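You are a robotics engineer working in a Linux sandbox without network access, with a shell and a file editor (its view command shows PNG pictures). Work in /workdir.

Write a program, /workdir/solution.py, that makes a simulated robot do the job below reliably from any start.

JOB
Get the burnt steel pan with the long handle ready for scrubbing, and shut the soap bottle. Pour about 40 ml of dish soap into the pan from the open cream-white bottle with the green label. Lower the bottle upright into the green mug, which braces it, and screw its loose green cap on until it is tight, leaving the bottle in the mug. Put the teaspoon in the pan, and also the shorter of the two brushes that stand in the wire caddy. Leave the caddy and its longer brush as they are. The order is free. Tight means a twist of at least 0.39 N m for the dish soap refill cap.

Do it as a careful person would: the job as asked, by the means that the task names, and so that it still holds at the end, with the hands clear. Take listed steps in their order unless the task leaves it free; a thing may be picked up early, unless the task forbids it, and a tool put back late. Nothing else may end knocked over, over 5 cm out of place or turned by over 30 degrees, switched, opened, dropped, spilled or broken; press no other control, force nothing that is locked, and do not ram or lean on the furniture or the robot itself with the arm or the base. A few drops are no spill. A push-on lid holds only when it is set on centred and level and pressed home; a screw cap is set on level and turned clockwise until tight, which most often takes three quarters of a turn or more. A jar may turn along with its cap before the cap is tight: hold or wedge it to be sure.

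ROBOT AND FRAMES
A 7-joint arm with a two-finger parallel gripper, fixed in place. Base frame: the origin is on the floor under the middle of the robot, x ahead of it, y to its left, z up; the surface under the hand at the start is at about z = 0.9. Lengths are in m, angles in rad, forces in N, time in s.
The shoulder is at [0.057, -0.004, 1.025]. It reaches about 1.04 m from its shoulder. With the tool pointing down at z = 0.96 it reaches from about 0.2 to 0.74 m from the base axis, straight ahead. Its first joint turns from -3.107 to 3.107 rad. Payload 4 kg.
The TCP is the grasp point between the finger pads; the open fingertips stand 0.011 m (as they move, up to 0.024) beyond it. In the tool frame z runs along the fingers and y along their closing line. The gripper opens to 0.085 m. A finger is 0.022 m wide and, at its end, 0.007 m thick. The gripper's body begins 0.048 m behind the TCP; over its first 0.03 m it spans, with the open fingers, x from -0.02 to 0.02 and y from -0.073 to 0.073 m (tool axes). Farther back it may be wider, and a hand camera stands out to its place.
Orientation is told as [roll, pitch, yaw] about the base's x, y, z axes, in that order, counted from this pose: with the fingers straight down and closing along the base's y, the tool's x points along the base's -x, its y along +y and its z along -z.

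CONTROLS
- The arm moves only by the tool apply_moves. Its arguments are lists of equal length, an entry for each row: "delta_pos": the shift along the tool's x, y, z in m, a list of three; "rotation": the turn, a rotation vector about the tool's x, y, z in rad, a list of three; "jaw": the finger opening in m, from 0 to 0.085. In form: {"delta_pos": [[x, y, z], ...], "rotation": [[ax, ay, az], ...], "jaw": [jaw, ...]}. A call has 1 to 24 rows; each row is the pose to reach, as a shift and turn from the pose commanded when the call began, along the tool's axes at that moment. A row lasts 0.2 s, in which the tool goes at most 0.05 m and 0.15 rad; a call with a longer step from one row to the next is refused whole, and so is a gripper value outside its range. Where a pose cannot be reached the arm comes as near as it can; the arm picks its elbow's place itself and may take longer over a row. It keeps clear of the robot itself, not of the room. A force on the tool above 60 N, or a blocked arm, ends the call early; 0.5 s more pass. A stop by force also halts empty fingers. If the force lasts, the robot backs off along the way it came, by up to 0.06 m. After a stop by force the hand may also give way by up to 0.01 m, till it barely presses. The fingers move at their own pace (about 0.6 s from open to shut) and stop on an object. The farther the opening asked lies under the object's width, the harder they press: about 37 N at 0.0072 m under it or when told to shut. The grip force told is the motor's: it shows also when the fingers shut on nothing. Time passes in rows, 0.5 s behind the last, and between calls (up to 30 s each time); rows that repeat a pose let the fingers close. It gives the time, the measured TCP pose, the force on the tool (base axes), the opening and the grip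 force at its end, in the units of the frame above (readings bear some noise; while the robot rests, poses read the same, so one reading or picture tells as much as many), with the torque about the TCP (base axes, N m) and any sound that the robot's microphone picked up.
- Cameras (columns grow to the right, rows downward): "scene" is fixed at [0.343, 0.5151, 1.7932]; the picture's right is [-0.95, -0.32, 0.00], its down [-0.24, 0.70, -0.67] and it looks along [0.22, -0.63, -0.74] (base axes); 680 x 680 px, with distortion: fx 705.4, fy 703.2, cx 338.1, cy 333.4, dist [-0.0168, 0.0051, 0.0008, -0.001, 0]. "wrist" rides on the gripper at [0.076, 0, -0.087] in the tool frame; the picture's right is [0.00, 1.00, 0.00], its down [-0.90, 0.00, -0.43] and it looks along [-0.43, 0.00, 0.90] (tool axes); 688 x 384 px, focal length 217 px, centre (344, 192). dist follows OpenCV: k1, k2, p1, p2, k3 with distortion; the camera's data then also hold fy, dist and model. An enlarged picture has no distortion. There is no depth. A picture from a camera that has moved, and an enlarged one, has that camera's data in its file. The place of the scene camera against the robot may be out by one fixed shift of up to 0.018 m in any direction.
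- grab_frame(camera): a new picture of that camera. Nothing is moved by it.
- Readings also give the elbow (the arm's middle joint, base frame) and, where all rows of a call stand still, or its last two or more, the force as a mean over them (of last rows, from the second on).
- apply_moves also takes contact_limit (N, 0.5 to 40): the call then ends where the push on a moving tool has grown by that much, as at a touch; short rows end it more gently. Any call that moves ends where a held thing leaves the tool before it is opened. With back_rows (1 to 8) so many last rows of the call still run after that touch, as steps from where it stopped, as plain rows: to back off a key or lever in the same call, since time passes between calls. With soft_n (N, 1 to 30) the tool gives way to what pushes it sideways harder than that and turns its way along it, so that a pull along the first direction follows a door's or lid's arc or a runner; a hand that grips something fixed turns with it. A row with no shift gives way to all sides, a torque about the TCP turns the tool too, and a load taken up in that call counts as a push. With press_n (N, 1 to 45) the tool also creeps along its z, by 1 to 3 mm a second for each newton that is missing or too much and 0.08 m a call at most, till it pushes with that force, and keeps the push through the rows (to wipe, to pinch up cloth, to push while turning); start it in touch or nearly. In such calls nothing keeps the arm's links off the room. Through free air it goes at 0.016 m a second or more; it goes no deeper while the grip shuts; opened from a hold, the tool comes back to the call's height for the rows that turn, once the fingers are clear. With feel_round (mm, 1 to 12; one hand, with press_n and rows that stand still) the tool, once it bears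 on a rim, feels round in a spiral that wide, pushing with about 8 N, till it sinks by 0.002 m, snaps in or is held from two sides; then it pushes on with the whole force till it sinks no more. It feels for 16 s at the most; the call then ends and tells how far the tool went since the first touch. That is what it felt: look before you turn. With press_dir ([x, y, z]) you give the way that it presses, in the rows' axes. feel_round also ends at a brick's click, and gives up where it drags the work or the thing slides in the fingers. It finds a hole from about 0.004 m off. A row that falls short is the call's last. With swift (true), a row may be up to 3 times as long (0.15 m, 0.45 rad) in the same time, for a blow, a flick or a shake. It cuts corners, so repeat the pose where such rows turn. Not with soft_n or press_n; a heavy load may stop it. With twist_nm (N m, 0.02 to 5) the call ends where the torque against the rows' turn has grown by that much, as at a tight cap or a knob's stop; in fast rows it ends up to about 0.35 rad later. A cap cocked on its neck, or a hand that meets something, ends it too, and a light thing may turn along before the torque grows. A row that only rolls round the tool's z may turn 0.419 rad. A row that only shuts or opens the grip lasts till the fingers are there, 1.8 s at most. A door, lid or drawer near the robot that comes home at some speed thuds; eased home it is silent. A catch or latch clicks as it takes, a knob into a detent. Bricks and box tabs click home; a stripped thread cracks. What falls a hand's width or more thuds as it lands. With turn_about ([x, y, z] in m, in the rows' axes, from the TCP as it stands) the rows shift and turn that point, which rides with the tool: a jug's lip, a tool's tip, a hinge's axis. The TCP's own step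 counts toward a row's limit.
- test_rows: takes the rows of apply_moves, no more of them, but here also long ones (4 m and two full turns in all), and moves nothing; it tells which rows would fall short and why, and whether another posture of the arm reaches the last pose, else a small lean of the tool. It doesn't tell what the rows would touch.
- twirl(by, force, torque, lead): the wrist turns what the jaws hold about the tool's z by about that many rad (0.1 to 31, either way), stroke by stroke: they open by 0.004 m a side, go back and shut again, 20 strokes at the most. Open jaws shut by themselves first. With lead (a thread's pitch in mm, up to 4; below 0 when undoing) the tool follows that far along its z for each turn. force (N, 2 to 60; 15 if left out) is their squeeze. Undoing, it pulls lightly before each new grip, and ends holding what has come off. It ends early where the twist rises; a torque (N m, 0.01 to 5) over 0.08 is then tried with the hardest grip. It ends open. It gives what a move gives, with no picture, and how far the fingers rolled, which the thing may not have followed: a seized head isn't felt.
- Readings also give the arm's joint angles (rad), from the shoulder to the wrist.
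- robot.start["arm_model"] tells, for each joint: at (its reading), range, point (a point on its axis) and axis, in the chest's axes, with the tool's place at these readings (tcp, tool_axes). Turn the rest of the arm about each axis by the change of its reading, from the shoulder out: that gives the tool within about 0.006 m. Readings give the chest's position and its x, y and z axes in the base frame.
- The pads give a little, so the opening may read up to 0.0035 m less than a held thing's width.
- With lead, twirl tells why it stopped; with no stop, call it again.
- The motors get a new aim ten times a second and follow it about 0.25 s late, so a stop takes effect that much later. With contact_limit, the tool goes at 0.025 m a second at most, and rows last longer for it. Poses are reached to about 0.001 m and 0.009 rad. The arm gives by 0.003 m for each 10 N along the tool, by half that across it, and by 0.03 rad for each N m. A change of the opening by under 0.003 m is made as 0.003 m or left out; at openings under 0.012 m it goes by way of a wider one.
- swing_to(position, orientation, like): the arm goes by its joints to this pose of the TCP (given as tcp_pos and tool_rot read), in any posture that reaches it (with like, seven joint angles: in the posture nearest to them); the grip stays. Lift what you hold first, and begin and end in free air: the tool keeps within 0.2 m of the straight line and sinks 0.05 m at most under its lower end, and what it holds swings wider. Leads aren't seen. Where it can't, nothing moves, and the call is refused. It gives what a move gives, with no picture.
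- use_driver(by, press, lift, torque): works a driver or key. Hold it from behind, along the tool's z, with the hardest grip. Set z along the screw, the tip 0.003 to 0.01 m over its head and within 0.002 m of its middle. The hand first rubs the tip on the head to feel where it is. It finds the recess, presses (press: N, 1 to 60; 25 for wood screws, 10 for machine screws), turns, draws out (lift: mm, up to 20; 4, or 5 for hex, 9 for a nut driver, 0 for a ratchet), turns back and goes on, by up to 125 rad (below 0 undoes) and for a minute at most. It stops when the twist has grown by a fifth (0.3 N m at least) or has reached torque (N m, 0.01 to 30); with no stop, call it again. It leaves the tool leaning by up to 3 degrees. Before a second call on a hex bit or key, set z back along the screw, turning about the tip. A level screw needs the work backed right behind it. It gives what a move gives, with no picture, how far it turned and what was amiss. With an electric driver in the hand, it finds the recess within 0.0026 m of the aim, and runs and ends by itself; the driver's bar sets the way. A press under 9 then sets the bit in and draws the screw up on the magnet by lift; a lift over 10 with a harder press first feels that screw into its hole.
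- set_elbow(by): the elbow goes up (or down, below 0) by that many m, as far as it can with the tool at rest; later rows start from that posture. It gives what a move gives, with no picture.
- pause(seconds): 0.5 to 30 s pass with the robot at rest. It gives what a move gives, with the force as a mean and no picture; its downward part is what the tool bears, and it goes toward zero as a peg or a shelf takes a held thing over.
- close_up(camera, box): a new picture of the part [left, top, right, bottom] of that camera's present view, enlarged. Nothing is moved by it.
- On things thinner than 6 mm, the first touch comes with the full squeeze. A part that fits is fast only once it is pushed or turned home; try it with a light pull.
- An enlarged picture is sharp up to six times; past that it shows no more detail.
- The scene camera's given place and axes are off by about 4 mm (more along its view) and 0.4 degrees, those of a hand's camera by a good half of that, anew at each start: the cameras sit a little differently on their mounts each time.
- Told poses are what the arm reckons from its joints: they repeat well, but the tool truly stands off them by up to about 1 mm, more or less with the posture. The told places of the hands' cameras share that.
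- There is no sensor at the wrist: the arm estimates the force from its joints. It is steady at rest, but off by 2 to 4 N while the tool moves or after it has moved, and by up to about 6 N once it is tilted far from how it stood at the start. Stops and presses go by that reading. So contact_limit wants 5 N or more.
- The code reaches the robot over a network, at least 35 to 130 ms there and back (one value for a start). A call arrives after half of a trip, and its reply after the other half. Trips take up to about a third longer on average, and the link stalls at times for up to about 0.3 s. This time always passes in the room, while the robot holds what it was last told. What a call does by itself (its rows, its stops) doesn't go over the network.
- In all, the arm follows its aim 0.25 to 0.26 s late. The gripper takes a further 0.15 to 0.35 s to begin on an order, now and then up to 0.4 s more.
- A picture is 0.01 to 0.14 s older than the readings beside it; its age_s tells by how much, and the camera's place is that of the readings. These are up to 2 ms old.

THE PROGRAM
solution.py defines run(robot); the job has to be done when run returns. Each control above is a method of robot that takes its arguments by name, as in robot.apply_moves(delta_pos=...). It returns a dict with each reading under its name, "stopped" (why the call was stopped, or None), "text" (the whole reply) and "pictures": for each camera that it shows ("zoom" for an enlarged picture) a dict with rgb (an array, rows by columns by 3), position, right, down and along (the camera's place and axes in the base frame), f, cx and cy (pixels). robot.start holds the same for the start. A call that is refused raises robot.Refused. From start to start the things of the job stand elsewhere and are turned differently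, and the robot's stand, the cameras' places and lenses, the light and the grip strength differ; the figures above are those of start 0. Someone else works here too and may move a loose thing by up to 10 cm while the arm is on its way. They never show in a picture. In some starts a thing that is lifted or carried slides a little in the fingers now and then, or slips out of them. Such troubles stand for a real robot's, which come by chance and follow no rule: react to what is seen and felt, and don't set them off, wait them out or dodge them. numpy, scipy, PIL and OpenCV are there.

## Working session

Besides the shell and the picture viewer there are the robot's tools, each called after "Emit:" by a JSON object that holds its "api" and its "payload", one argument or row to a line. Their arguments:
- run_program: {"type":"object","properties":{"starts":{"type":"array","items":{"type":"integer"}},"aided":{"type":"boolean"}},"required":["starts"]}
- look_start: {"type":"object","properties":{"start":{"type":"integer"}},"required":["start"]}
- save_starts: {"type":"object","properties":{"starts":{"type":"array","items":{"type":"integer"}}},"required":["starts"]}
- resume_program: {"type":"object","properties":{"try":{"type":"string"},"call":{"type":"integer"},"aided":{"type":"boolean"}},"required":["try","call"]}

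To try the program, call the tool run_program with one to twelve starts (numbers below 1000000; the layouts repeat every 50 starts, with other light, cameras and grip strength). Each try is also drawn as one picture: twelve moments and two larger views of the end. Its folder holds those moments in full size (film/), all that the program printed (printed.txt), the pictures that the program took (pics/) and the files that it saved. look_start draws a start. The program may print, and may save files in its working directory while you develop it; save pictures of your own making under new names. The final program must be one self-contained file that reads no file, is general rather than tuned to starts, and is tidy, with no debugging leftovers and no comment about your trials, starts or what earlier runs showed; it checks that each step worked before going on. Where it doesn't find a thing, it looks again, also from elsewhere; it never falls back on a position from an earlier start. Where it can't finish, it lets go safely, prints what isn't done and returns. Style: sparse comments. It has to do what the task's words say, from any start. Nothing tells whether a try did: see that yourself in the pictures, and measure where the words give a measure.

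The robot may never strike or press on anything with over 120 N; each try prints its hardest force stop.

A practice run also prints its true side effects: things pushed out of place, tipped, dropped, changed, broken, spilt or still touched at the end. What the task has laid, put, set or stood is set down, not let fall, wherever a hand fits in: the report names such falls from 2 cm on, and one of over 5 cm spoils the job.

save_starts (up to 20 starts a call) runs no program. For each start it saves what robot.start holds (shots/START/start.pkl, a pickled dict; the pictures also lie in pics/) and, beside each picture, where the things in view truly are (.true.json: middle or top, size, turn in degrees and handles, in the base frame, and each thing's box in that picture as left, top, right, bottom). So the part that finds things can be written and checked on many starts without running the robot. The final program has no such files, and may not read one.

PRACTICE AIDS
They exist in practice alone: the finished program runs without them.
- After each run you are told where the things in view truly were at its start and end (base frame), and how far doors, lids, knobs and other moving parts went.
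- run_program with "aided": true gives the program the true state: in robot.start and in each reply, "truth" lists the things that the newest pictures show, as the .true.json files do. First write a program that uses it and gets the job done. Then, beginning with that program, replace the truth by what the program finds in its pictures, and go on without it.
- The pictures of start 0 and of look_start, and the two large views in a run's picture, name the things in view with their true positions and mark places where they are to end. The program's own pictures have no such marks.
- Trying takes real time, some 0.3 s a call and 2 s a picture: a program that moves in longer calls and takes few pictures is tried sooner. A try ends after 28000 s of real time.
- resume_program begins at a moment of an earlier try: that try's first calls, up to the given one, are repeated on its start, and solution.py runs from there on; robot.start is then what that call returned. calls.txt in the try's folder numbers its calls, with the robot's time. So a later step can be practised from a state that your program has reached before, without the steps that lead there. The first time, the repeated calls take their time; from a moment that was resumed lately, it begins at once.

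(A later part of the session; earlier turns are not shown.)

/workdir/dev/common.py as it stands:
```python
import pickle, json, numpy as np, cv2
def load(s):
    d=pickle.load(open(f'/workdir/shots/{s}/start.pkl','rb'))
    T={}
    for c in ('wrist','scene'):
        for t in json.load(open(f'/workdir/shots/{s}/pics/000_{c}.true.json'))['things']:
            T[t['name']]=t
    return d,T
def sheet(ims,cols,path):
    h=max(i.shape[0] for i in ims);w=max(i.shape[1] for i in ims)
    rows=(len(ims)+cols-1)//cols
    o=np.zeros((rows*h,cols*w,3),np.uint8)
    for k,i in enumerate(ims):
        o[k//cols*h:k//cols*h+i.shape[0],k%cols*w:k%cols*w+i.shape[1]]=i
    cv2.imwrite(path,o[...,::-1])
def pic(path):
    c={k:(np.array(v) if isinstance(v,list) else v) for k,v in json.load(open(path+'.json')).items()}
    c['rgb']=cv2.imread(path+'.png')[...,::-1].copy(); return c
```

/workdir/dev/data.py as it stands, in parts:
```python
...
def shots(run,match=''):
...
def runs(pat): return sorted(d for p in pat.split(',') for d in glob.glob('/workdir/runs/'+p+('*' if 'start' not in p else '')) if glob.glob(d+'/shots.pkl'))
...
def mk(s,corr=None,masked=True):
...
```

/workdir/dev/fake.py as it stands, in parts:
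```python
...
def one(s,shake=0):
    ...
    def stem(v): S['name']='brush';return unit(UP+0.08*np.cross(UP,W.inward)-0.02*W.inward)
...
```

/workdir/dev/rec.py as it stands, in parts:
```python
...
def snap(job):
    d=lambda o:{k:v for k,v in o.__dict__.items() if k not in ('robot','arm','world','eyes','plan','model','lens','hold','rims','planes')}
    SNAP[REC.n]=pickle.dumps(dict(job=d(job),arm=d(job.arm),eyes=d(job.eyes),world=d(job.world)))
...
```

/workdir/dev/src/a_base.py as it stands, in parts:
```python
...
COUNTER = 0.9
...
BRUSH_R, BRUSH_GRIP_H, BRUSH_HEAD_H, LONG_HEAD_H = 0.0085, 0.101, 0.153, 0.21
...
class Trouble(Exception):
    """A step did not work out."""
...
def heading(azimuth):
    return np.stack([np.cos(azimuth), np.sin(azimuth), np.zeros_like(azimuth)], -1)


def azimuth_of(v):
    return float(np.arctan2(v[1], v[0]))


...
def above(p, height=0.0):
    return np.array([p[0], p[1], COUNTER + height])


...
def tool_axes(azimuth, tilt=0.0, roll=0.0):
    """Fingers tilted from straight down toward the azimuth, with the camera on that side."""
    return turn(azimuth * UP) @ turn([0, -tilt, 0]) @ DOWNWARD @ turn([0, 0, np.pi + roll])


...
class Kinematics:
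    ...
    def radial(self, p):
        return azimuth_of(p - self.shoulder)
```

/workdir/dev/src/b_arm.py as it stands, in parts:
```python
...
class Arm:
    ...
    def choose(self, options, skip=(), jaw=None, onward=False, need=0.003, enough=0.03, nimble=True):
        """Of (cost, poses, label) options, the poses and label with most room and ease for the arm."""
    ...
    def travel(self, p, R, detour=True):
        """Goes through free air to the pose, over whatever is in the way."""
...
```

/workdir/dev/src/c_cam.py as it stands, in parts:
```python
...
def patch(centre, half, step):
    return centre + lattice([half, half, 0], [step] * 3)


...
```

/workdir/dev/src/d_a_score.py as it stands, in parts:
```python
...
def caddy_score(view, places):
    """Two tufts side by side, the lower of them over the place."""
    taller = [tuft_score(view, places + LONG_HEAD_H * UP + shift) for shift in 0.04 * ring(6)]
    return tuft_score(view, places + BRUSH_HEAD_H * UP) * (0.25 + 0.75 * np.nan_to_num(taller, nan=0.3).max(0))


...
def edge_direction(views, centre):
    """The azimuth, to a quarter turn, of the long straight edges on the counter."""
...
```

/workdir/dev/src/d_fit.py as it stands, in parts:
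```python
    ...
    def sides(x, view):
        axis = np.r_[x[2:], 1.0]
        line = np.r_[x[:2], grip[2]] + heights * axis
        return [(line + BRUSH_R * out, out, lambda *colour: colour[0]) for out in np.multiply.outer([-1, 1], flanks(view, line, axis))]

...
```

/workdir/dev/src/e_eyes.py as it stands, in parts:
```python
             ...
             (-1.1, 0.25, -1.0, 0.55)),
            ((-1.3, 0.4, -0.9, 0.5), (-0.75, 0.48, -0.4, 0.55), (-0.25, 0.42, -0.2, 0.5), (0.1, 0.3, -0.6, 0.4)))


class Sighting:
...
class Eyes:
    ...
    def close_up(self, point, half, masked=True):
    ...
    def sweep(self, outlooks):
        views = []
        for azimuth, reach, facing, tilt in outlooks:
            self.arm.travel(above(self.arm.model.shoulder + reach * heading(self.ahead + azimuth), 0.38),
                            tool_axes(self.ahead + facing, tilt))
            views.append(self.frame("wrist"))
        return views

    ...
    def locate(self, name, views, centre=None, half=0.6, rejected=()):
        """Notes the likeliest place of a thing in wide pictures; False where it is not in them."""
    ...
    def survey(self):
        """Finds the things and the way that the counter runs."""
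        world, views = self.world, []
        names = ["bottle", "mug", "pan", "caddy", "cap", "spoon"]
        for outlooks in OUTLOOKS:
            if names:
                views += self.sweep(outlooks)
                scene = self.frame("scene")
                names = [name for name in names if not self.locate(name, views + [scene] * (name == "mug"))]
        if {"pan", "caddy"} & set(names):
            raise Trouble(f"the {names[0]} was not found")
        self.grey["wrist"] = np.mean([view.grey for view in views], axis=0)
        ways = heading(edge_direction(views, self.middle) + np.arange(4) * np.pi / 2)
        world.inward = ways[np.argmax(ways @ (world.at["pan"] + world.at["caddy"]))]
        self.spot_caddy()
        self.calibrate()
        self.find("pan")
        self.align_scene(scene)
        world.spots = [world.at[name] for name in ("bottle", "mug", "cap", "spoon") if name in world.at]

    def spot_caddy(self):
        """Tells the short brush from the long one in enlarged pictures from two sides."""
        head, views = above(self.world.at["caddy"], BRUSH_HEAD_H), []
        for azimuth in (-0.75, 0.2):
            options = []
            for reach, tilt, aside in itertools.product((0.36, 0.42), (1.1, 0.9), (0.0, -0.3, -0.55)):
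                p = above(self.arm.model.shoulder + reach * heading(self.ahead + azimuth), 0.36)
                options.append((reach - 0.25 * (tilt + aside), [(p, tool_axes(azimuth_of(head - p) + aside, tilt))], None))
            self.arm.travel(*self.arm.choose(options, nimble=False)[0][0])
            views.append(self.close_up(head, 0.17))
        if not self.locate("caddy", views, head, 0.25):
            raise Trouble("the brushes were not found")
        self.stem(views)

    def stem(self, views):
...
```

```bash
cd /workdir/dev; sed -i "s/'rims','planes')/'rims','planes','scenes')/" rec.py; ls ../runs | tail -14; for s in 231 234 237; do echo == $s; cut -c1-260 ../runs/035_start$s/log.txt | head -60; done
```

```text
033_start115
034_start115
035_start225
035_start226
035_start227
035_start229
035_start230
035_start231
035_start232
035_start234
035_start236
035_start237
035_start238
035_start239
== 231
0 0.0 start __init__ p[0.2526, -0.279, 1.2009] w0.0852 F[0.0, 0.0, 0.0]   bottle[0.618, -0.038, 0.995] y65 t0 pan[0.763, -0.075, 0.949] y90 t0 mug[0.36, -0.362, 0.947] y-80 t0 spoon[0.484, -0.175, 0.907] y61 t0 brush[0.763, 0.235, 1.004] y130 t5 cap[0.48, -0.0
  STEP survey 0
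1 4.9 apply_moves survey/sweep/travel/move p[0.249, -0.1646, 1.2797] w0.0852 F[-0.2, 2.0, -0.8]   
2 0.0 grab_frame survey/sweep/frame pNone w0.0000 FNone   
3 7.0 apply_moves survey/sweep/travel/move p[0.4019, -0.1111, 1.2803] w0.0852 F[0.8, 1.8, -2.3]   
4 0.0 grab_frame survey/sweep/frame pNone w0.0000 FNone   
5 REFUSED swing_to it found no way there; nothing moved
5 9.4 swing_to survey/sweep/travel/swing/swing p[0.3425, -0.1873, 1.2672] w0.0852 F[0.8, 2.7, -1.1]   
6 REFUSED swing_to it found no way there; nothing moved
6 REFUSED swing_to it found no way there; nothing moved
6 10.7 apply_moves survey/sweep/travel/go p[0.2898, -0.2343, 1.2789] w0.0852 F[2.0, 1.9, -1.6]   
7 15.3 swing_to survey/sweep/travel/swing p[0.1681, -0.3434, 1.2801] w0.0852 F[2.2, 1.6, -1.7]   
8 0.0 grab_frame survey/sweep/frame pNone w0.0000 FNone   
9 17.7 apply_moves survey/sweep/travel/move p[0.2064, -0.3936, 1.2807] w0.0852 F[0.4, 2.9, 0.3]   
10 0.0 grab_frame survey/sweep/frame pNone w0.0000 FNone   
11 20.1 apply_moves survey/sweep/travel/move p[0.0481, -0.2497, 1.2799] w0.0852 F[1.4, 0.1, -0.5]   
12 0.0 grab_frame survey/sweep/frame pNone w0.0000 FNone   
13 0.0 grab_frame survey/frame pNone w0.0000 FNone   
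  locate bottle (array([ 0.60789736, -0.04581441,  0.9       ]), np.float64(0.0), np.float64(0.7303352438188))
  locate mug (array([ 0.35789736, -0.34581441,  0.9       ]), np.float64(0.0), np.float64(0.7118256973442941))
  locate pan (array([ 0.75789736, -0.15581441,  0.9       ]), np.float64(1.5707963267948966), np.float64(0.5255813106864494))
  locate caddy (array([0.54789736, 0.04418559, 0.9       ]), np.float64(0.0), np.float64(0.38607838830595975))
  locate cap (array([ 0.47789736, -0.04581441,  0.9       ]), np.float64(0.0), np.float64(0.8333333331018518))
  locate spoon (array([ 0.48289736, -0.17381441,  0.9       ]), np.float64(1.0471975511965976), np.float32(0.6049936))
  TROUBLE survey there is no room for the hand 
14 38.9 pause let_go/wait p[0.0484, -0.25, 1.28] w0.0852 F[1.3, 0.1, -0.6]   
  STEP survey 14
15 REFUSED swing_to it found no way there; nothing moved
15 REFUSED swing_to it found no way there; nothing moved
15 40.9 swing_to survey/sweep/travel/swing/swing/swing p[0.1044, -0.244, 1.2781] w0.0852 F[1.3, 1.5, -1.0]   
16 REFUSED swing_to it found no way there; nothing moved
16 42.6 apply_moves survey/sweep/travel/go p[0.2487, -0.1632, 1.2803] w0.0852 F[1.2, 1.4, -0.8]   
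17 0.0 grab_frame survey/sweep/frame pNone w0.0000 FNone   
18 49.1 swing_to survey/sweep/travel/swing p[0.4022, -0.1118, 1.2799] w0.0852 F[1.2, 1.8, -2.9]   
19 0.0 grab_frame survey/sweep/frame pNone w0.0000 FNone   
20 REFUSED swing_to it found no way there; nothing moved
20 51.5 swing_to survey/sweep/travel/swing/swing p[0.3395, -0.1873, 1.2655] w0.0852 F[1.1, 2.0, -1.8]   
21 REFUSED swing_to it found no way there; nothing moved
21 53.1 swing_to survey/sweep/travel/swing/swing/swing p[0.3118, -0.2121, 1.2684] w0.0852 F[1.0, 1.9, -1.5]   
22 REFUSED swing_to it found no way there; nothing moved
22 54.0 apply_moves survey/sweep/travel/go p[0.2881, -0.2312, 1.2807] w0.0852 F[1.2, 1.2, -0.9]   
23 62.4 swing_to survey/sweep/travel/swing p[0.1686, -0.3436, 1.2802] w0.0852 F[2.9, 2.6, -2.0]   
24 0.0 grab_frame survey/sweep/frame pNone w0.0000 FNone   
25 64.8 apply_moves survey/sweep/travel/move p[0.2055, -0.3935, 1.2805] w0.0852 F[-0.7, 1.7, -0.9]   
26 0.0 grab_frame survey/sweep/frame pNone w0.0000 FNone   
27 67.2 apply_moves survey/sweep/travel/move p[0.0478, -0.2507, 1.2793] w0.0852 F[1.6, 2.0, -0.2]   
28 0.0 grab_frame survey/sweep/frame pNone w0.0000 FNone   
29 0.0 grab_frame survey/frame pNone w0.0000 FNone   
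  locate bottle (array([ 0.60789736, -0.04581441,  0.9       ]), np.float64(0.0), np.float64(0.7914176309957506))
  locate mug (array([ 0.35789736, -0.34581441,  0.9       ]), np.float64(0.0), np.float64(0.698911035112459))
  locate pan (array([ 0.75789736, -0.15581441,  0.9       ]), np.float64(1.5707963267948966), np.float64(0.6112983034346084))
  locate caddy (array([0.54789736, 0.04418559, 0.9       ]), np.float64(0.0), np.float64(0.3829668188497506))
  locate cap (array([ 0.47789736, -0.05581441,  0.9       ]), np.float64(0.0), np.float64(0.8333333331018518))
  locate spoon (array([ 0.48289736, -0.17381441,  0.9       ]), np.float64(1.0471975511965976), np.float32(0.6055067))
  TROUBLE survey there is no room for the hand 
30 84.0 pause let_go/wait p[0.0481, -0.2512, 1.2794] w0.0852 F[1.5, 2.0, -0.2]   
  STEP survey 30
31 REFUSED swing_to it found no way there; nothing moved
31 REFUSED swing_to it found no way there; nothing moved
31 86.1 swing_to survey/sweep/travel/swing/swing/swing p[0.1042, -0.245, 1.2771] w0.0852 F[1.3, 0.1, 0.1]   
== 234
0 0.0 start __init__ p[0.1805, -0.3301, 1.2009] w0.0852 F[0.0, 0.0, 0.0]   bottle[0.561, -0.14, 0.995] y-61 t0 pan[0.756, -0.147, 0.949] y87 t0 mug[0.322, -0.297, 0.947] y-154 t0 spoon[0.532, -0.255, 0.907] y-2 t0 brush[0.763, 0.185, 1.004] y130 t5
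  STEP survey 0
1 5.3 apply_moves survey/sweep/travel/move p[0.2372, -0.1759, 1.2797] w0.0852 F[-1.1, -1.4, -1.6]   cap[0.48, -0.1, 0.909] y-90 t0
2 0.0 grab_frame survey/sweep/frame pNone w0.0000 FNone   
3 7.3 apply_moves survey/sweep/travel/move p[0.3947, -0.1344, 1.2796] w0.0852 F[-2.5, -1.3, -0.9]   
4 0.0 grab_frame survey/sweep/frame pNone w0.0000 FNone   
5 REFUSED swing_to it found no way there; nothing moved
5 REFUSED swing_to it found no way there; nothing moved
5 9.1 swing_to survey/sweep/travel/swing/swing/swing p[0.364, -0.1764, 1.2713] w0.0852 F[-0.8, -0.9, -0.5]   
6 REFUSED swing_to it found no way there; nothing moved
6 10.3 apply_moves survey/sweep/travel/go p[0.277, -0.2538, 1.2791] w0.0852 F[-0.9, -0.4, -1.1]   
7 15.4 swing_to survey/sweep/travel/swing p[0.1453, -0.3493, 1.2797] w0.0852 F[-1.0, -1.1, -1.2]   
8 0.0 grab_frame survey/sweep/frame pNone w0.0000 FNone   
9 17.8 apply_moves survey/sweep/travel/move p[0.1796, -0.4037, 1.2809] w0.0852 F[-0.3, -1.0, -0.9]   
10 0.0 grab_frame survey/sweep/frame pNone w0.0000 FNone   
11 20.0 apply_moves survey/sweep/travel/move p[0.0335, -0.247, 1.2805] w0.0852 F[-0.3, -0.6, -1.1]   
12 0.0 grab_frame survey/sweep/frame pNone w0.0000 FNone   
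13 0.0 grab_frame survey/frame pNone w0.0000 FNone   
  locate bottle (array([ 0.57709257, -0.14406158,  0.9       ]), np.float64(0.0), np.float64(0.568015759570346))
  locate mug (array([ 0.34709257, -0.28406158,  0.9       ]), np.float64(0.0), np.float64(0.6928399409240505))
  locate pan (array([ 0.75709257, -0.23406158,  0.9       ]), np.float64(1.5707963267948966), np.float64(0.6515665752511022))
  locate caddy (array([0.54709257, 0.00593842, 0.9       ]), np.float64(0.0), np.float64(0.37445410134855955))
  locate cap (array([ 0.48709257, -0.10406158,  0.9       ]), np.float64(0.0), np.float64(0.8664812658359418))
  locate spoon (array([ 0.53709257, -0.25506158,  0.9       ]), np.float64(0.0), np.float32(0.5515143))
  TROUBLE survey there is no room for the hand 
14 38.4 pause let_go/wait p[0.0329, -0.2473, 1.28] w0.0852 F[-1.5, -0.4, -0.6]   
  STEP survey 14
15 REFUSED swing_to it found no way there; nothing moved
15 REFUSED swing_to it found no way there; nothing moved
15 40.5 swing_to survey/sweep/travel/swing/swing/swing p[0.0882, -0.2442, 1.2773] w0.0852 F[-1.3, -0.2, -0.8]   
16 REFUSED swing_to it found no way there; nothing moved
16 42.2 apply_moves survey/sweep/travel/go p[0.2376, -0.1755, 1.2795] w0.0852 F[-2.1, -0.7, -0.1]   
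17 0.0 grab_frame survey/sweep/frame pNone w0.0000 FNone   
18 49.0 swing_to survey/sweep/travel/swing p[0.3944, -0.1339, 1.2803] w0.0852 F[-1.2, -1.0, -0.7]   
19 0.0 grab_frame survey/sweep/frame pNone w0.0000 FNone   
20 REFUSED swing_to it found no way there; nothing moved
20 51.4 swing_to survey/sweep/travel/swing/swing p[0.3261, -0.2049, 1.2666] w0.0852 F[-0.9, -0.8, -1.0]   
21 REFUSED swing_to it found no way there; nothing moved
21 REFUSED swing_to it found no way there; nothing moved
21 52.6 apply_moves survey/sweep/travel/go p[0.2721, -0.2458, 1.2798] w0.0852 F[-1.4, -0.1, -0.3]   
22 58.1 swing_to survey/sweep/travel/swing p[0.1454, -0.3495, 1.2796] w0.0852 F[-0.7, -1.0, -1.3]   
23 0.0 grab_frame survey/sweep/frame pNone w0.0000 FNone   
24 60.5 apply_moves survey/sweep/travel/move p[0.1792, -0.4026, 1.2806] w0.0852 F[-0.7, 0.5, 0.3]   
25 0.0 grab_frame survey/sweep/frame pNone w0.0000 FNone   
26 62.9 apply_moves survey/sweep/travel/move p[0.0318, -0.2489, 1.2801] w0.0852 F[-0.6, -0.7, -0.1]   
27 0.0 grab_frame survey/sweep/frame pNone w0.0000 FNone   
28 0.0 grab_frame survey/frame pNone w0.0000 FNone   
  locate bottle (array([ 0.56709257, -0.14406158,  0.9       ]), np.float64(0.0), np.float64(0.5686364054180506))
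  locate mug (array([ 0.34709257, -0.28406158,  0.9       ]), np.float64(0.0), np.float64(0.6724389907883861))
  locate pan (array([ 0.75709257, -0.23406158,  0.9       ]), np.float64(1.5707963267948966), np.float64(0.6150151115324031))
  locate caddy (array([0.54709257, 0.00593842, 0.9       ]), np.float64(0.0), np.float64(0.37817638178213486))
  locate cap (array([ 0.48709257, -0.10406158,  0.9       ]), np.float64(0.0), np.float64(0.8331340880198996))
  locate spoon (array([ 0.54009257, -0.25506158,  0.9       ]), np.float64(0.0), np.float32(0.54956675))
  TROUBLE survey there is no room for the hand 
29 79.0 pause let_go/wait p[0.032, -0.2493, 1.28] w0.0852 F[-1.0, -0.8, -0.3]   
  STEP survey 29
30 REFUSED swing_to it found no way there; nothing moved
30 REFUSED swing_to it found no way there; nothing moved
30 81.1 swing_to survey/sweep/travel/swing/swing/swing p[0.0882, -0.2454, 1.2767] w0.0852 F[-1.5, -0.9, -1.3]   
31 REFUSED swing_to it found no way there; nothing moved
== 237
0 0.0 start __init__ p[0.3401, -0.1603, 1.2015] w0.0851 F[0.0, 0.0, 0.0]   bottle[0.496, -0.13, 0.995] y-10 t0 pan[0.757, -0.146, 0.949] y170 t0 mug[0.237, -0.11, 0.947] y111 t0 spoon[0.484, -0.203, 0.907] y175 t0 brush[0.762, 0.235, 1.004] y130 t5 cap[0.48, -
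  STEP survey 0
1 REFUSED swing_to it found no way there; nothing moved
1 4.3 swing_to survey/sweep/travel/swing/swing p[0.2893, -0.1801, 1.2388] w0.0851 F[1.2, 0.5, 0.5]   
2 REFUSED swing_to it found no way there; nothing moved
2 6.8 swing_to survey/sweep/travel/swing/swing/swing p[0.2644, -0.1793, 1.2598] w0.0851 F[0.0, 0.6, 0.6]   
3 REFUSED swing_to it found no way there; nothing moved
3 9.0 apply_moves survey/sweep/travel/go p[0.2419, -0.1717, 1.2794] w0.0851 F[0.8, 0.7, -0.2]   
4 0.0 grab_frame survey/sweep/frame pNone w0.0000 FNone   
5 10.8 apply_moves survey/sweep/travel/move p[0.3976, -0.125, 1.2808] w0.0851 F[-0.3, 0.9, 0.5]   
6 0.0 grab_frame survey/sweep/frame pNone w0.0000 FNone   
7 REFUSED swing_to it found no way there; nothing moved
7 REFUSED swing_to it found no way there; nothing moved
7 12.5 swing_to survey/sweep/travel/swing/swing/swing p[0.3679, -0.1675, 1.2722] w0.0851 F[0.0, 1.4, -0.3]   
8 REFUSED swing_to it found no way there; nothing moved
8 13.7 apply_moves survey/sweep/travel/go p[0.2833, -0.2476, 1.2801] w0.0851 F[-0.2, 1.2, 0.6]   
9 19.6 swing_to survey/sweep/travel/swing p[0.1542, -0.3474, 1.2798] w0.0851 F[1.8, 0.1, 0.5]   
10 0.0 grab_frame survey/sweep/frame pNone w0.0000 FNone   
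11 21.8 apply_moves survey/sweep/travel/move p[0.1903, -0.3998, 1.2807] w0.0851 F[1.6, 0.3, -0.1]   
12 0.0 grab_frame survey/sweep/frame pNone w0.0000 FNone   
13 24.0 apply_moves survey/sweep/travel/move p[0.0391, -0.2492, 1.2797] w0.0851 F[2.2, 0.4, 1.0]   
14 0.0 grab_frame survey/sweep/frame pNone w0.0000 FNone   
15 0.0 grab_frame survey/frame pNone w0.0000 FNone   
  locate bottle (array([ 0.48554401, -0.1372656 ,  0.9       ]), np.float64(0.0), np.float64(0.6865595386980053))
  locate mug (array([ 0.24554401, -0.1372656 ,  0.9       ]), np.float64(0.0), np.float64(0.5833336643373757))
  locate pan (array([ 0.83554401, -0.1672656 ,  0.9       ]), np.float64(2.9321531433504737), np.float64(0.6772965194853684))
  locate caddy (array([0.59554401, 0.0727344 , 0.9       ]), np.float64(0.0), np.float64(0.3746714882887415))
  locate cap (array([ 0.48554401, -0.0472656 ,  0.9       ]), np.float64(0.0), np.float64(0.7692307689349112))
  locate spoon (array([ 0.49154401, -0.2032656 ,  0.9       ]), np.float64(3.036872898470133), np.float32(0.61434084))
  TROUBLE survey there is no room for the hand 
16 40.3 pause let_go/wait p[0.0392, -0.2496, 1.2797] w0.0851 F[2.0, 0.4, 0.9]   
  STEP survey 16
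17 REFUSED swing_to it found no way there; nothing moved
17 REFUSED swing_to it found no way there; nothing moved
17 42.3 swing_to survey/sweep/travel/swing/swing/swing p[0.0949, -0.244, 1.2767] w0.0851 F[1.8, 1.4, 0.9]   
18 REFUSED swing_to it found no way there; nothing moved
18 44.2 apply_moves survey/sweep/travel/go p[0.2428, -0.172, 1.2803] w0.0851 F[0.3, 1.3, 1.5]   
19 0.0 grab_frame survey/sweep/frame pNone w0.0000 FNone   
20 51.5 swing_to survey/sweep/travel/swing p[0.3971, -0.1258, 1.2799] w0.0851 F[1.3, 1.0, 0.5]   
21 0.0 grab_frame survey/sweep/frame pNone w0.0000 FNone   
22 REFUSED swing_to it found no way there; nothing moved
22 53.7 swing_to survey/sweep/travel/swing/swing p[0.3312, -0.1981, 1.2659] w0.0851 F[1.2, 1.1, -1.3]   
23 REFUSED swing_to it found no way there; nothing moved
23 REFUSED swing_to it found no way there; nothing moved
23 54.8 apply_moves survey/sweep/travel/go p[0.2795, -0.241, 1.28] w0.0851 F[0.8, 1.0, 0.6]   
24 60.0 swing_to survey/sweep/travel/swing p[0.1542, -0.3478, 1.2801] w0.0851 F[2.2, 1.7, 0.8]   
25 0.0 grab_frame survey/sweep/frame pNone w0.0000 FNone   
26 62.2 apply_moves survey/sweep/travel/move p[0.1908, -0.3993, 1.2807] w0.0851 F[1.5, 0.8, 1.6]   
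27 0.0 grab_frame survey/sweep/frame pNone w0.0000 FNone   
28 64.3 apply_moves survey/sweep/travel/move p[0.0377, -0.2491, 1.2794] w0.0851 F[1.7, 1.2, 0.8]   
29 0.0 grab_frame survey/sweep/frame pNone w0.0000 FNone   
30 0.0 grab_frame survey/frame pNone w0.0000 FNone   
  locate bottle (array([ 0.48554401, -0.1372656 ,  0.9       ]), np.float64(0.0), np.float64(0.7085133411262458))
  locate mug (array([ 0.24554401, -0.1372656 ,  0.9       ]), np.float64(0.0), np.float64(0.6213188662014961))
  locate pan (array([ 0.83554401, -0.1672656 ,  0.9       ]), np.float64(2.9321531433504737), np.float64(0.6691295817398619))
  locate caddy (array([0.59554401, 0.0727344 , 0.9       ]), np.float64(0.0), np.float64(0.3780519409754221))
  locate cap (array([ 0.48554401, -0.0472656 ,  0.9       ]), np.float64(0.0), np.float64(0.7692307689349112))
  locate spoon (array([ 0.48854401, -0.2032656 ,  0.9       ]), np.float64(3.036872898470133), np.float32(0.6136569))
  TROUBLE survey there is no room for the hand 
31 81.0 pause let_go/wait p[0.0382, -0.2492, 1.2796] w0.0851 F[1.7, 0.9, 1.4]   
```

```bash
cd /workdir/dev; cat pv.py; cat data.py; python3 pv.py 2 1 035_start231:2,4,8,10,12,13 2>&1 | tail -3; for s in 225 226 227 229 230 232 236 238 239; do echo == $s; head -1 ../runs/035_start$s/log.txt | grep -o 'brush\[[^]]*\]'; grep -E "locate caddy|stem|tuft" ../runs/035_start$s/log.txt | cut -c1-200; done
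```

```text
from data import *
# pv.py cols scale run:n,n,n ...
ims=[]
for a in sys.argv[3:]:
    r,ns=a.split(':');ns=[int(n) for n in ns.split(',')]
    for s in shots(r):
        if s.n in ns and (s.cam=='zoom' or 'frame' in s.tag):
            im=(255*(s.pic['rgb']/255.)**0.7).astype(np.uint8);sc=float(sys.argv[2])*384/im.shape[0]
            im=cv2.resize(im,None,fx=sc,fy=sc,interpolation=cv2.INTER_AREA);cv2.putText(im,'%s %d'%(s.run[4:],s.n),(3,12),0,0.4,(255,255,0));ims.append(im)
sheet(ims,int(sys.argv[1]),'/workdir/view/a.png');print(len(ims))
import glob,sys,time
from common import *
exec(''.join(open(f).read() for f in sorted(glob.glob('/workdir/dev/src/[a-g]_*.py'))))
exec(open('/workdir/dev/stub.py').read().split('def locate_all')[0])
class Shot: pass
def shots(run,match=''):
    run=glob.glob('/workdir/runs/'+run)[0] if not run.startswith('/') else run
    S,start=pickle.load(open(run+'/shots.pkl','rb'))
    class Rb: pass
    Rb.start=start;W=World();a=Arm(Rb,W)
    F=sorted(glob.glob(run+'/pics/*.png'))[-len(S):]
    for s,f in zip(S,F):
        assert s['cam'] in f
        if not __import__('re').search(match,s['tag']): continue
        o=Shot();o.__dict__.update(s);o.run=run.split('/')[-1]
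        a.note(dict(start,**{k:s[k] for k in ('tcp_pos','tool_rot','joint angles','gripper_width')}))
        o.p,o.R,o.q,o.arm=a.p,a.R,a.q,a;o.cover=a.body(a.p,a.R,a.q)
        o.pic=pic(f[:-4]);o.file=f;o.at,o.facing,o.inward=true_world(s['T'])
        yield o
def draw(v,pts,im=None,col=(255,0,0),r=0):
    im=(255*(v.rgb/255.)**0.7).astype(np.uint8) if im is None else im
    for u in v.project(np.reshape(pts,(-1,3))): cv2.circle(im,tuple(np.round(np.clip(u,-99,2000)).astype(int).tolist()),r,col,-1 if r<3 else 1)
    return im
def runs(pat): return sorted(d for p in pat.split(',') for d in glob.glob('/workdir/runs/'+p+('*' if 'start' not in p else '')) if glob.glob(d+'/shots.pkl'))
_g={}
def greys(run):
    if run not in _g:
        _g[run]=np.mean([np.median(s.pic['rgb'],axis=(0,1))+1 for s in shots('/workdir/runs/'+run,'survey/outlook|survey/sweep')],0)
    return _g[run]
def mk(s,corr=None,masked=True):
    v=View(s.pic,None if s.cam=='scene' else greys(s.run),corr)
    if not masked: return v
    if s.cam=='scene': v.hide(s.cover)
    else:
        sp=np.zeros((0,4))
        if 0.06<s.gripper_width<0.07: sp=placed(Hold((BOTTLE_H-BOTTLE_GRIP_H)*Hold.SQUARE,Hold.SQUARE).spheres(),s.p,s.R)
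        v.hide(sp,[b@s.R.T+s.p for b in hand_blocks(s.gripper_width)])
    return v
LOG=[]
def log(*a): LOG.append(a)
say=log
_c={}
def eyes(run):
    E=Eyes.__new__(Eyes);E.planes=[];E.correction={};E.rims=[];r='/workdir/runs/'+run
    for s in list(shots(r,'calibrate/glance'))[-3:]:
        v=mk(s);E.rims.append(Sighting(v,above(fit_mug(v,s.at['mug'],0)[0],MUG_H)))
    E.recalibrate();E.first=E.correction['wrist']
    for s in list(shots(r,'held_mouth'))[:1]:
        v=mk(s,E.first,False);m=s.at['bottle']+BOTTLE_H*UP;g=Sighting(v,near_mouth(v,m,UP,0.008));E.recalibrate((g,m,UP,0.0007),(g,s.p,s.R[:,1],0.0005))
    s=next(shots(r,'survey/frame'));E.world=World();E.world.at=s.at;E.align_scene(mk(s))
    return E
def corr(run,cam='wrist'):
    if run not in _c: _c[run]=eyes(run)
    return _c[run].correction['scene' if cam=='scene' else 'wrist']
def cv(s,masked=True): return mk(s,corr(s.run,s.cam),masked)
6
== 225
brush[0.813, 0.185, 1.004]
  locate caddy (array([0.81149167, 0.19442276, 0.9       ]), np.float64(0.0), np.float64(0.4828153773198363))
  locate caddy (array([0.81149167, 0.19442276, 0.9       ]), np.float64(0.0), np.float64(0.7176863144018325))
  tuft 0.77
  stem 0.92
== 226
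brush[0.762, 0.185, 1.004]
  locate caddy (array([0.76223501, 0.19992612, 0.9       ]), np.float64(0.0), np.float64(0.47014306227482083))
  locate caddy (array([0.76223501, 0.19992612, 0.9       ]), np.float64(0.0), np.float64(0.6586680694222518))
  tuft 0.77
  stem 0.92
== 227
brush[0.763, 0.235, 1.004]
  locate caddy (array([0.77161062, 0.25341463, 0.9       ]), np.float64(0.0), np.float64(0.4694741716082353))
  locate caddy (array([0.77161062, 0.25341463, 0.9       ]), np.float64(0.0), np.float64(0.6284992005860655))
  tuft 0.7
  stem 0.91
== 229
brush[0.762, 0.235, 1.004]
  locate caddy (array([0.75256636, 0.23936075, 0.9       ]), np.float64(0.0), np.float64(0.4324116057662928))
  locate caddy (array([0.75256636, 0.23936075, 0.9       ]), np.float64(0.0), np.float64(0.5478825545984738))
  tuft 0.79
  stem 0.89
== 230
brush[0.762, 0.185, 1.004]
  locate caddy (array([0.75986118, 0.19406155, 0.9       ]), np.float64(0.0), np.float64(0.38588490636139366))
  locate caddy (array([0.75986118, 0.20406155, 0.9       ]), np.float64(0.0), np.float64(0.6082473941184441))
  tuft 0.74
  stem 0.89
== 232
brush[0.812, 0.135, 1.004]
  locate caddy (array([0.81778268, 0.14974152, 0.9       ]), np.float64(0.0), np.float64(0.48011358302492757))
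  locate caddy (array([0.80778268, 0.13974152, 0.9       ]), np.float64(0.0), np.float64(0.6397398620824227))
  tuft 0.73
  stem 0.93
== 236
brush[0.813, 0.235, 1.004]
  locate caddy (array([0.8099271 , 0.24793802, 0.9       ]), np.float64(0.0), np.float64(0.4410952134235305))
  locate caddy (array([0.8099271 , 0.24793802, 0.9       ]), np.float64(0.0), np.float64(0.6132520593014396))
  tuft 0.8
  stem 0.9
== 238
brush[0.813, 0.185, 1.004]
  locate caddy (array([0.80998413, 0.20633639, 0.9       ]), np.float64(0.0), np.float64(0.522094626073196))
  locate caddy (array([0.80998413, 0.20633639, 0.9       ]), np.float64(0.0), np.float64(0.6556555212544722))
  tuft 0.79
  stem 0.89
== 239
brush[0.812, 0.235, 1.004]
  locate caddy (array([0.81505834, 0.2441384 , 0.9       ]), np.float64(0.0), np.float64(0.48827210124465514))
  locate caddy (array([0.81505834, 0.2441384 , 0.9       ]), np.float64(0.0), np.float64(0.6291291781700753))
  tuft 0.71
  stem 0.93
```

View /workdir/view/a.png

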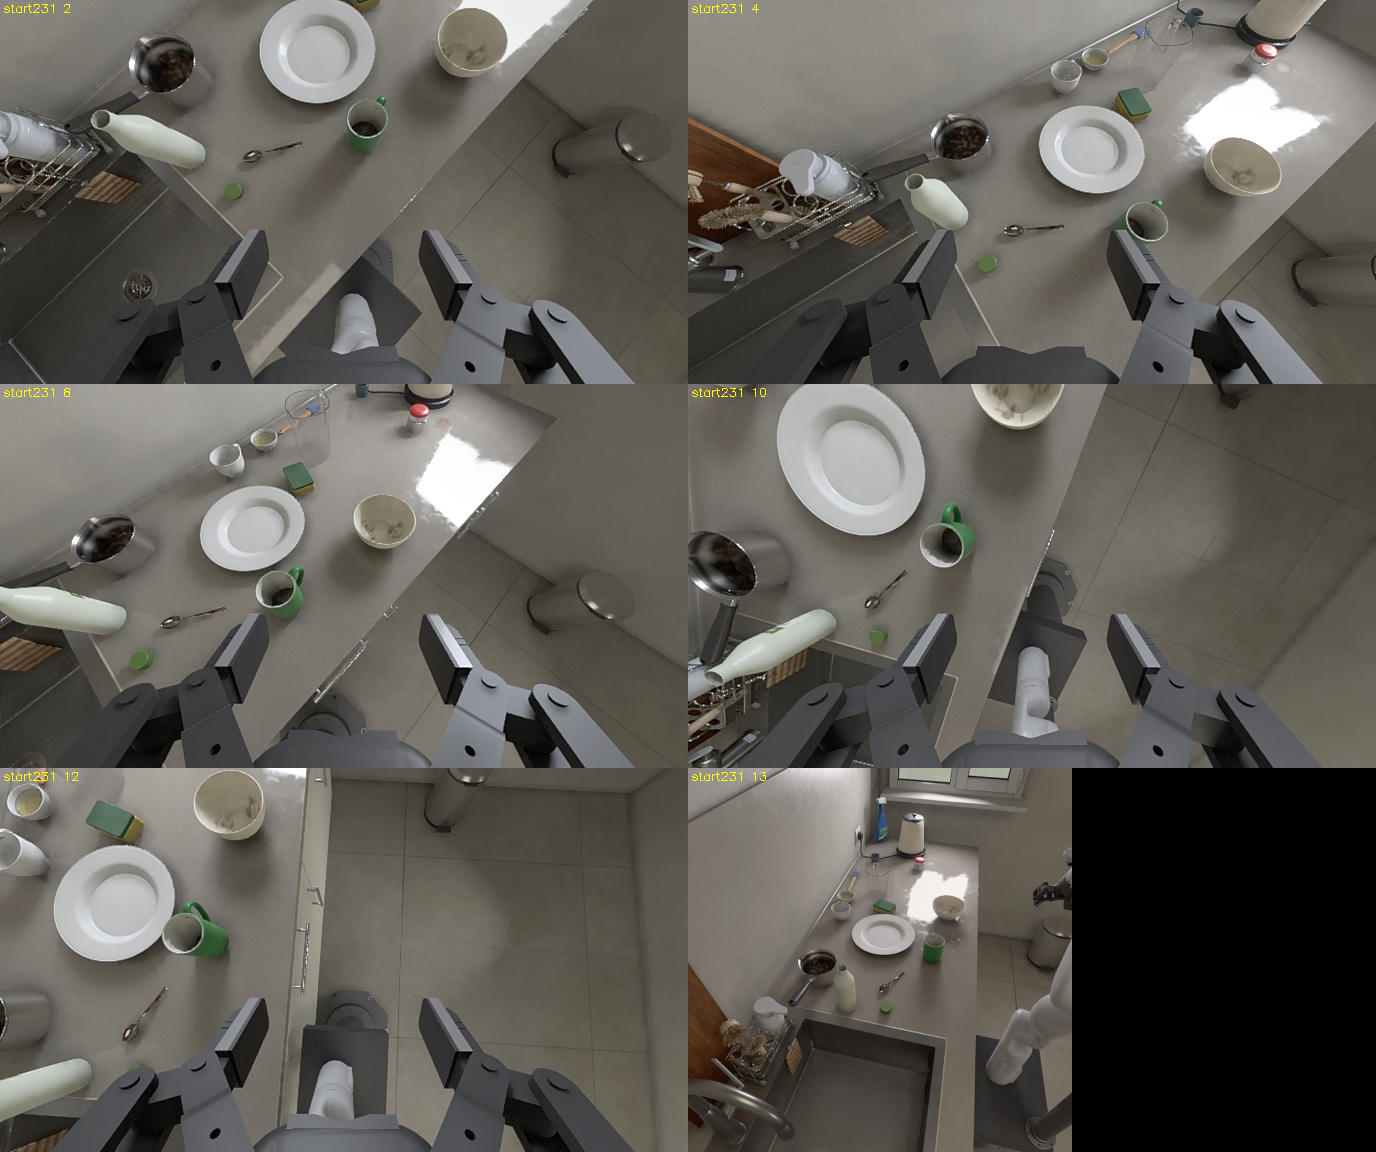

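```bash
cd /workdir/dev; cat common.py | head -60; cat stub.py | head -40; cat > t9.py <<'E'
from data import *
for r in runs(sys.argv[1]):
    S=[s for s in shots(r,'survey/sweep/frame|survey/frame')][:6]
    if len(S)<6: continue
    V=[mk(s) for s in S];T=S[-1].T;true=np.array(T['brush']['centre']);arm=S[0].arm
    sc=V[-1];ahead=arm.model.radial(sc.position+sc.axes[2]*(COUNTER-sc.position[2])/sc.axes[2,2]);mid=above(arm.model.shoulder+0.42*heading(ahead-0.3))
    P=patch(mid,0.6,0.01);P=P[np.hypot(*(P-arm.model.shoulder).T[:2])<0.95]
    near=np.hypot(*(P-true).T[:2])<0.06
    sc=np.array([caddy_score(v,P) for v in V])
    out=[]
    for sub in (sc[:5],sc):
        a=np.nansum(sub,0)/(np.isfinite(sub).sum(0)+0.15*(len(sub)-1))
        k=np.argmax(a*~near)
        out.append('true %.2f false %.2f at %s'%(a[near].max(),a[k],(P[k]-true)[:2].round(2)))
    k=np.argmax(np.nansum(sc,0)*near)
    print(r.split('/')[-1],' | '.join(out),sc[:,k].round(2),flush=True)
E
export OMP_NUM_THREADS=1; python3 t9.py 035,032 2>&1 | tail -30
```

```text
import pickle, json, numpy as np, cv2
def load(s):
    d=pickle.load(open(f'/workdir/shots/{s}/start.pkl','rb'))
    T={}
    for c in ('wrist','scene'):
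        for t in json.load(open(f'/workdir/shots/{s}/pics/000_{c}.true.json'))['things']:
            T[t['name']]=t
    return d,T
def sheet(ims,cols,path):
    h=max(i.shape[0] for i in ims);w=max(i.shape[1] for i in ims)
    rows=(len(ims)+cols-1)//cols
    o=np.zeros((rows*h,cols*w,3),np.uint8)
    for k,i in enumerate(ims):
        o[k//cols*h:k//cols*h+i.shape[0],k%cols*w:k%cols*w+i.shape[1]]=i
    cv2.imwrite(path,o[...,::-1])
def pic(path):
    c={k:(np.array(v) if isinstance(v,list) else v) for k,v in json.load(open(path+'.json')).items()}
    c['rgb']=cv2.imread(path+'.png')[...,::-1].copy(); return c

def true_world(T):
    g=lambda n:np.array(T[n]['centre']);y=lambda n:np.radians(T[n]['yaw'])
    at={};facing={};inward=None
    for n,o in (('bottle',0),('mug',0.019),('pan',0.075),('spoon',0),('cap',0)):
        if n in T: at[n]=above(g(n)-o*heading(y(n)));facing[n]=y(n)
    at['bottle'][2]=T['bottle']['centre'][2]-0.095
    if 'brush' in T:
        inward=heading(y('brush')-np.radians(130));at['caddy']=above(g('brush')+0.01*inward-0.006*np.cross(UP,inward))
    return at,facing,inward
def locate_all(self,views):
    self.world.at,self.world.facing,self.world.inward=true_world(REC.T)
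def measure(self,name,view):
    at,facing,_=true_world(REC.T);self.world.at[name]=at[name]
    if name in facing: self.world.facing[name]=facing[name]
    return True
def moved(self,name):
    b=self.world.at[name];self.glance(name);self.frame('scene');self.measure(name,None)
    return apart(b,self.world.at[name])>0.006
def bottle_in_mug(self):
    self.close_up(self.world.at['bottle']+0.1*UP,0.12);self.measure('bottle',None);self.measure('mug',None)
    return apart(self.world.at['bottle'],self.world.at['mug'])<0.01
def held_cap(self,under):
    a=self.arm;self.close_up(a.p+a.R@under+CAP_H*UP,0.03,False)
    return a.R.T@(np.array(REC.T['cap']['centre'])-0.009*UP-a.p)*[1,0,1]
def cap_on_bottle(self):
    self.close_up(self.world.at['bottle']+0.196*UP,0.04);self.measure('bottle',None);return REC.T['cap']['centre'][2]>1.05
for f in (locate_all,measure,moved,bottle_in_mug,held_cap,cap_on_bottle): setattr(Eyes,f.__name__,f)
032_start111 true 0.38 false 0.28 at [0.1  0.04] | true 0.33 false 0.23 at [0.06 0.01] [0.31 0.67  nan  nan  nan 0.27]
032_start112 true 0.44 false 0.29 at [0.08 0.02] | true 0.48 false 0.27 at [0.1  0.06] [0.37 0.65 0.57  nan  nan 0.68]
032_start113 true 0.41 false 0.29 at [0.08 0.02] | true 0.42 false 0.23 at [0.09 0.09] [ nan 0.46 0.54  nan  nan 0.57]
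032_start115 true 0.45 false 0.29 at [0.07 0.01] | true 0.45 false 0.25 at [0.1  0.05] [ nan 0.63 0.53  nan  nan 0.54]
032_start116 true 0.42 false 0.29 at [0.09 0.01] | true 0.44 false 0.25 at [0.07 0.05] [ nan 0.44 0.66  nan  nan 0.55]
032_start118 true 0.44 false 0.27 at [0.09 0.02] | true 0.39 false 0.22 at [0.08 0.02] [ nan 0.5  0.34 0.31  nan 0.49]
032_start119 true 0.44 false 0.30 at [0.08 0.01] | true 0.45 false 0.25 at [0.08 0.01] [ nan 0.45 0.69  nan  nan 0.56]
032_start120 true 0.52 false 0.26 at [0.08 0.02] | true 0.45 false 0.21 at [0.08 0.02] [ nan 0.51 0.49 0.34  nan 0.5 ]
032_start121 true 0.44 false 0.31 at [0.08 0.02] | true 0.46 false 0.26 at [0.08 0.02] [ nan 0.64 0.51  nan  nan 0.57]
032_start123 true 0.43 false 0.27 at [0.11 0.03] | true 0.40 false 0.20 at [-0.1  -0.35] [ nan 0.63 0.55 0.35 0.32 0.46]
032_start124 true 0.39 false 0.31 at [0.07 0.01] | true 0.42 false 0.27 at [0.1  0.05] [0.35 0.38 0.51  nan  nan 0.74]
032_start135 true 0.41 false 0.29 at [ 0.1  -0.05] | true 0.43 false 0.28 at [ 0.1  -0.03] [ nan 0.49 0.52  nan  nan 0.61]
035_start225 true 0.48 false 0.30 at [0.11 0.04] | true 0.49 false 0.25 at [0.11 0.04] [ nan 0.51 0.75  nan  nan 0.59]
035_start226 true 0.48 false 0.28 at [0.09 0.02] | true 0.46 false 0.24 at [0.08 0.05] [0.28 0.43 0.5   nan  nan 0.53]
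035_start227 true 0.47 false 0.25 at [0.11 0.03] | true 0.45 false 0.21 at [0.1  0.08] [ nan 0.54 0.74  nan 0.39 0.5 ]
035_start229 true 0.45 false 0.33 at [-0.21 -0.18] | true 0.48 false 0.25 at [-0.16  0.07] [ nan 0.65  nan  nan  nan 0.66]
035_start230 true 0.40 false 0.28 at [0.1  0.03] | true 0.38 false 0.20 at [0.1  0.03] [ nan 0.64 0.52 0.29  nan 0.35]
035_start231 true 0.22 false 0.40 at [-0.22 -0.19] | true 0.32 false 0.28 at [ 0.06 -0.01] [ nan 0.25  nan  nan  nan 0.64]
035_start232 true 0.48 false 0.30 at [0.11 0.03] | true 0.47 false 0.25 at [0.08 0.01] [ nan 0.51 0.65  nan  nan 0.61]
035_start234 true 0.21 false 0.38 at [-0.22 -0.18] | true 0.30 false 0.30 at [-0.1   0.04] [ nan 0.24  nan  nan  nan 0.59]
035_start236 true 0.45 false 0.26 at [0.1  0.03] | true 0.41 false 0.21 at [-0.11 -0.42] [ nan 0.48 0.42  nan  nan 0.64]
035_start237 true 0.21 false 0.38 at [-0.17 -0.16] | true 0.35 false 0.35 at [-0.21  0.04] [ nan 0.32  nan  nan  nan 0.63]
035_start238 true 0.53 false 0.27 at [0.08 0.02] | true 0.45 false 0.23 at [0.08 0.06] [ nan 0.67 0.7   nan  nan 0.32]
035_start239 true 0.50 false 0.24 at [0.11 0.04] | true 0.49 false 0.21 at [0.1  0.08] [ nan 0.62 0.61  nan  nan 0.62]
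```

```bash
cd /workdir/dev; cat ed.py; cat > /tmp/e.py <<'E'
from ed import *
sub('e_eyes.py',
('''(0.1, 0.3, -0.6, 0.4)))
''','''(0.1, 0.3, -0.6, 0.4)))
SINK_OUTLOOKS = ((-0.5, 0.36, 0.55, 1.0), (0.2, 0.36, 0.6, 1.1))
'''),
('''names = ["bottle", "mug", "pan", "caddy", "cap", "spoon"]''','''names = ["bottle", "mug", "pan", "cap", "spoon"]'''),
('''        if {"pan", "caddy"} & set(names):
            raise Trouble(f"the {names[0]} was not found")
''','''        if "pan" in names:
            raise Trouble("the pan was not found")
'''),
('''        ways = heading(edge_direction(views, self.middle) + np.arange(4) * np.pi / 2)
        world.inward = ways[np.argmax(ways @ (world.at["pan"] + world.at["caddy"]))]
        self.spot_caddy()
''','''        if world.inward is None:
            self.spot_caddy(self.sweep(SINK_OUTLOOKS) + [scene])
            ways = heading(edge_direction(views, self.middle) + np.arange(4) * np.pi / 2)
            world.inward = ways[np.argmax(ways @ (world.at["pan"] + world.at["caddy"]))]
'''),
('''    def spot_caddy(self):
        """Tells the short brush from the long one in enlarged pictures from two sides."""
        head, views = above(self.world.at["caddy"], BRUSH_HEAD_H), []
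        for azimuth in (-0.75, 0.2):
            options = []
            for reach, tilt, aside in itertools.product((0.36, 0.42), (1.1, 0.9), (0.0, -0.3, -0.55)):
                p = above(self.arm.model.shoulder + reach * heading(self.ahead + azimuth), 0.36)
                options.append((reach - 0.25 * (tilt + aside), [(p, tool_axes(azimuth_of(head - p) + aside, tilt))], None))
            self.arm.travel(*self.arm.choose(options, nimble=False)[0][0])
            views.append(self.close_up(head, 0.17))
        if not self.locate("caddy", views, head, 0.25):
            raise Trouble("the brushes were not found")
        self.stem(views)
''','''    def from_afar(self, point, azimuth):
        options = []
        for reach, tilt, aside in itertools.product((0.36, 0.42), (1.1, 0.9), (0.0, -0.3, -0.55)):
            p = above(self.arm.model.shoulder + reach * heading(self.ahead + azimuth), 0.36)
            options.append((reach - 0.25 * (tilt + aside), [(p, tool_axes(azimuth_of(point - p) + aside, tilt))], None))
        self.arm.travel(*self.arm.choose(options, nimble=False)[0][0])
        return self.close_up(point, 0.17)

    def spot_caddy(self, wide):
        """Tries the likely places of the brushes till enlarged pictures from two sides show the short one."""
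        rejected = []
        while len(rejected) < 5 and self.locate("caddy", wide, rejected=rejected):
            rejected.append(self.world.at["caddy"])
            head = above(rejected[-1], BRUSH_HEAD_H)
            with contextlib.suppress(Trouble):
                views = [self.from_afar(head, azimuth) for azimuth in (0.2, -0.75)]
                if self.locate("caddy", views, head, 0.25) and self.stem(views) is not None:
                    return
        raise Trouble("the brushes were not found")
'''))
E
PYTHONPATH=. python3 /tmp/e.py; cat fake.py
```

```text
def sub(f,*pairs):
    f=f if '/' in f else '/workdir/dev/src/'+f
    s=open(f).read()
    for a,b in pairs:
        assert a in s,(f,a)
        s=s.replace(a,b)
    open(f,'w').write(s)
import sys,time,glob,traceback
from common import *
exec(''.join(open(f).read() for f in sorted(glob.glob('src/[a-g]_*.py'))))
from tplan import setup as _s
log=say=lambda *a:None
def one(s,shake=0):
    W0,a0=_s(s%50);Rb=a0.robot;J=Job(Rb);a=J.arm;W=J.world;W.at,W.facing,W.inward=dict(W0.at),W0.facing,W0.inward;E=J.eyes
    note=''
    if s>=50:
        rng=np.random.default_rng(s);n=['bottle','cap','spoon','mug','pan'][s//50%5];old=W.at.pop(n);r=dict(bottle=.033,cap=.02,spoon=.04,mug=.045,pan=.07)[n]
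        for _ in range(200):
            p=old+rng.uniform(0.04,0.1)*heading(rng.uniform(0,6.3))
            if W.clearance(np.array([[*(p+0.02*UP),r]]),('counter',))>0.01 and (p-W0.at['cap'])@np.cross(UP,W.inward)<0.05 and (p-W0.at['caddy'])@W.inward>-0.56: break
        else: p=old
        W.at[n]=p;note=n+str((p-old)[:2].round(2))
    S=dict(name='',t=0,short=0,V=290.)
    def swing(q,splits=2): S['t']+=1+np.abs(q-a.q).max()*2;a.q=q;a.p,a.R=a.model.forward(q)[:2];return True
    def rows(poses,**k):
        S['t']+=0.5+0.2*len(poses)
        a.width=a.jaw or WIDTHS[J.held or S['name']];a.stopped=None
        for p,R in poses:
            q=a.model.follow(a.q,p,R)
            if q is None: S['short']+=1;return
            a.q=q;a.p,a.R=a.model.forward(q)[:2]
            if J.held=='cap' and a.jaw==0 and k.get('contact_limit')==6.0 and (a.p+a.R@a.load[0,:3])[2]<1.097+CAP_H/2: a.stopped='touch';return
            if J.held is None and a.jaw==OPEN and k.get('contact_limit')==6.0 and a.p[2]<1.053: a.stopped='touch';return
        a.torque=np.array([0,0,0.5*(len(J.twists)>12)]);a.force=np.array([0,0,53.])
    a.swing=swing;a.rows=rows;a.wait=lambda t:None
    for f in ('frame','close_up','past_bottle'): setattr(E,f,lambda *a,**k:None)
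    def check(name,*x,**k):
        S['name']=name
        if name=='bottle': W.at[name]=above(W.at[name],MUG_FLOOR*W.braced())
        return True
    def stem(v): S['name']='brush';return unit(UP+0.08*np.cross(UP,W.inward)-0.02*W.inward)
    E.stem=stem;W.facing['cap']=None;E.cap_opening=lambda:-UP;E.gripped_mouth=lambda:(0.072*Hold.SQUARE,None);E.pan_floor=lambda:E.find('pan') or 1
    globals()['differ']=lambda a,b:True;W.spots=[W0.at[n] for n in ('bottle','mug','cap','spoon')]
    E.check=E.measure=check;E.moved=lambda n:False;E.bottle_in_mug=E.cap_on_bottle=lambda:True;E.held_cap=lambda u,*a:u;E.held_mouth=lambda g:(g,None)
    J.gauge=lambda *x:290-J.poured
    exec(open('fake_more.py').read(),dict(globals(),**locals()))
    o=[]
    def survey():
        E.sweep(OUTLOOKS[0]);E.sweep(OUTLOOKS[1])
        E.locate=lambda *a:True;E.spot_caddy();E.find('mug')
        for offset, tilt in ((1.57, 0.1), (0, 0.7), (-1.57, 0.1)): E.hover("mug", offset, tilt)
    for st in [survey]+[getattr(E,n,None) or getattr(J,n) for n in 'soap cap spoon brush'.split()]:
        t=time.time();t0=S['t']
        try: st();o.append('%d/%.0f'%(S['t']-t0,time.time()-t))
        except Trouble as e: o.append('[%s %s %s]'%(st.__name__,e,'/'.join(f.name for f in traceback.extract_tb(e.__traceback__)[2:])));a.load=NOTHING;J.held=None
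    return ' '.join([str(s),note,*o,'short %d'%S['short'] if S['short'] else ''])
if __name__=='__main__':
    from multiprocessing import Pool
    for l in Pool(2).imap(one,eval(sys.argv[1])):
        if len(sys.argv)<3 or '[' in l.split(' ',2)[2].split('] ',1)[-1] or 'short' in l or ' [' in l: print(l,flush=True)
```

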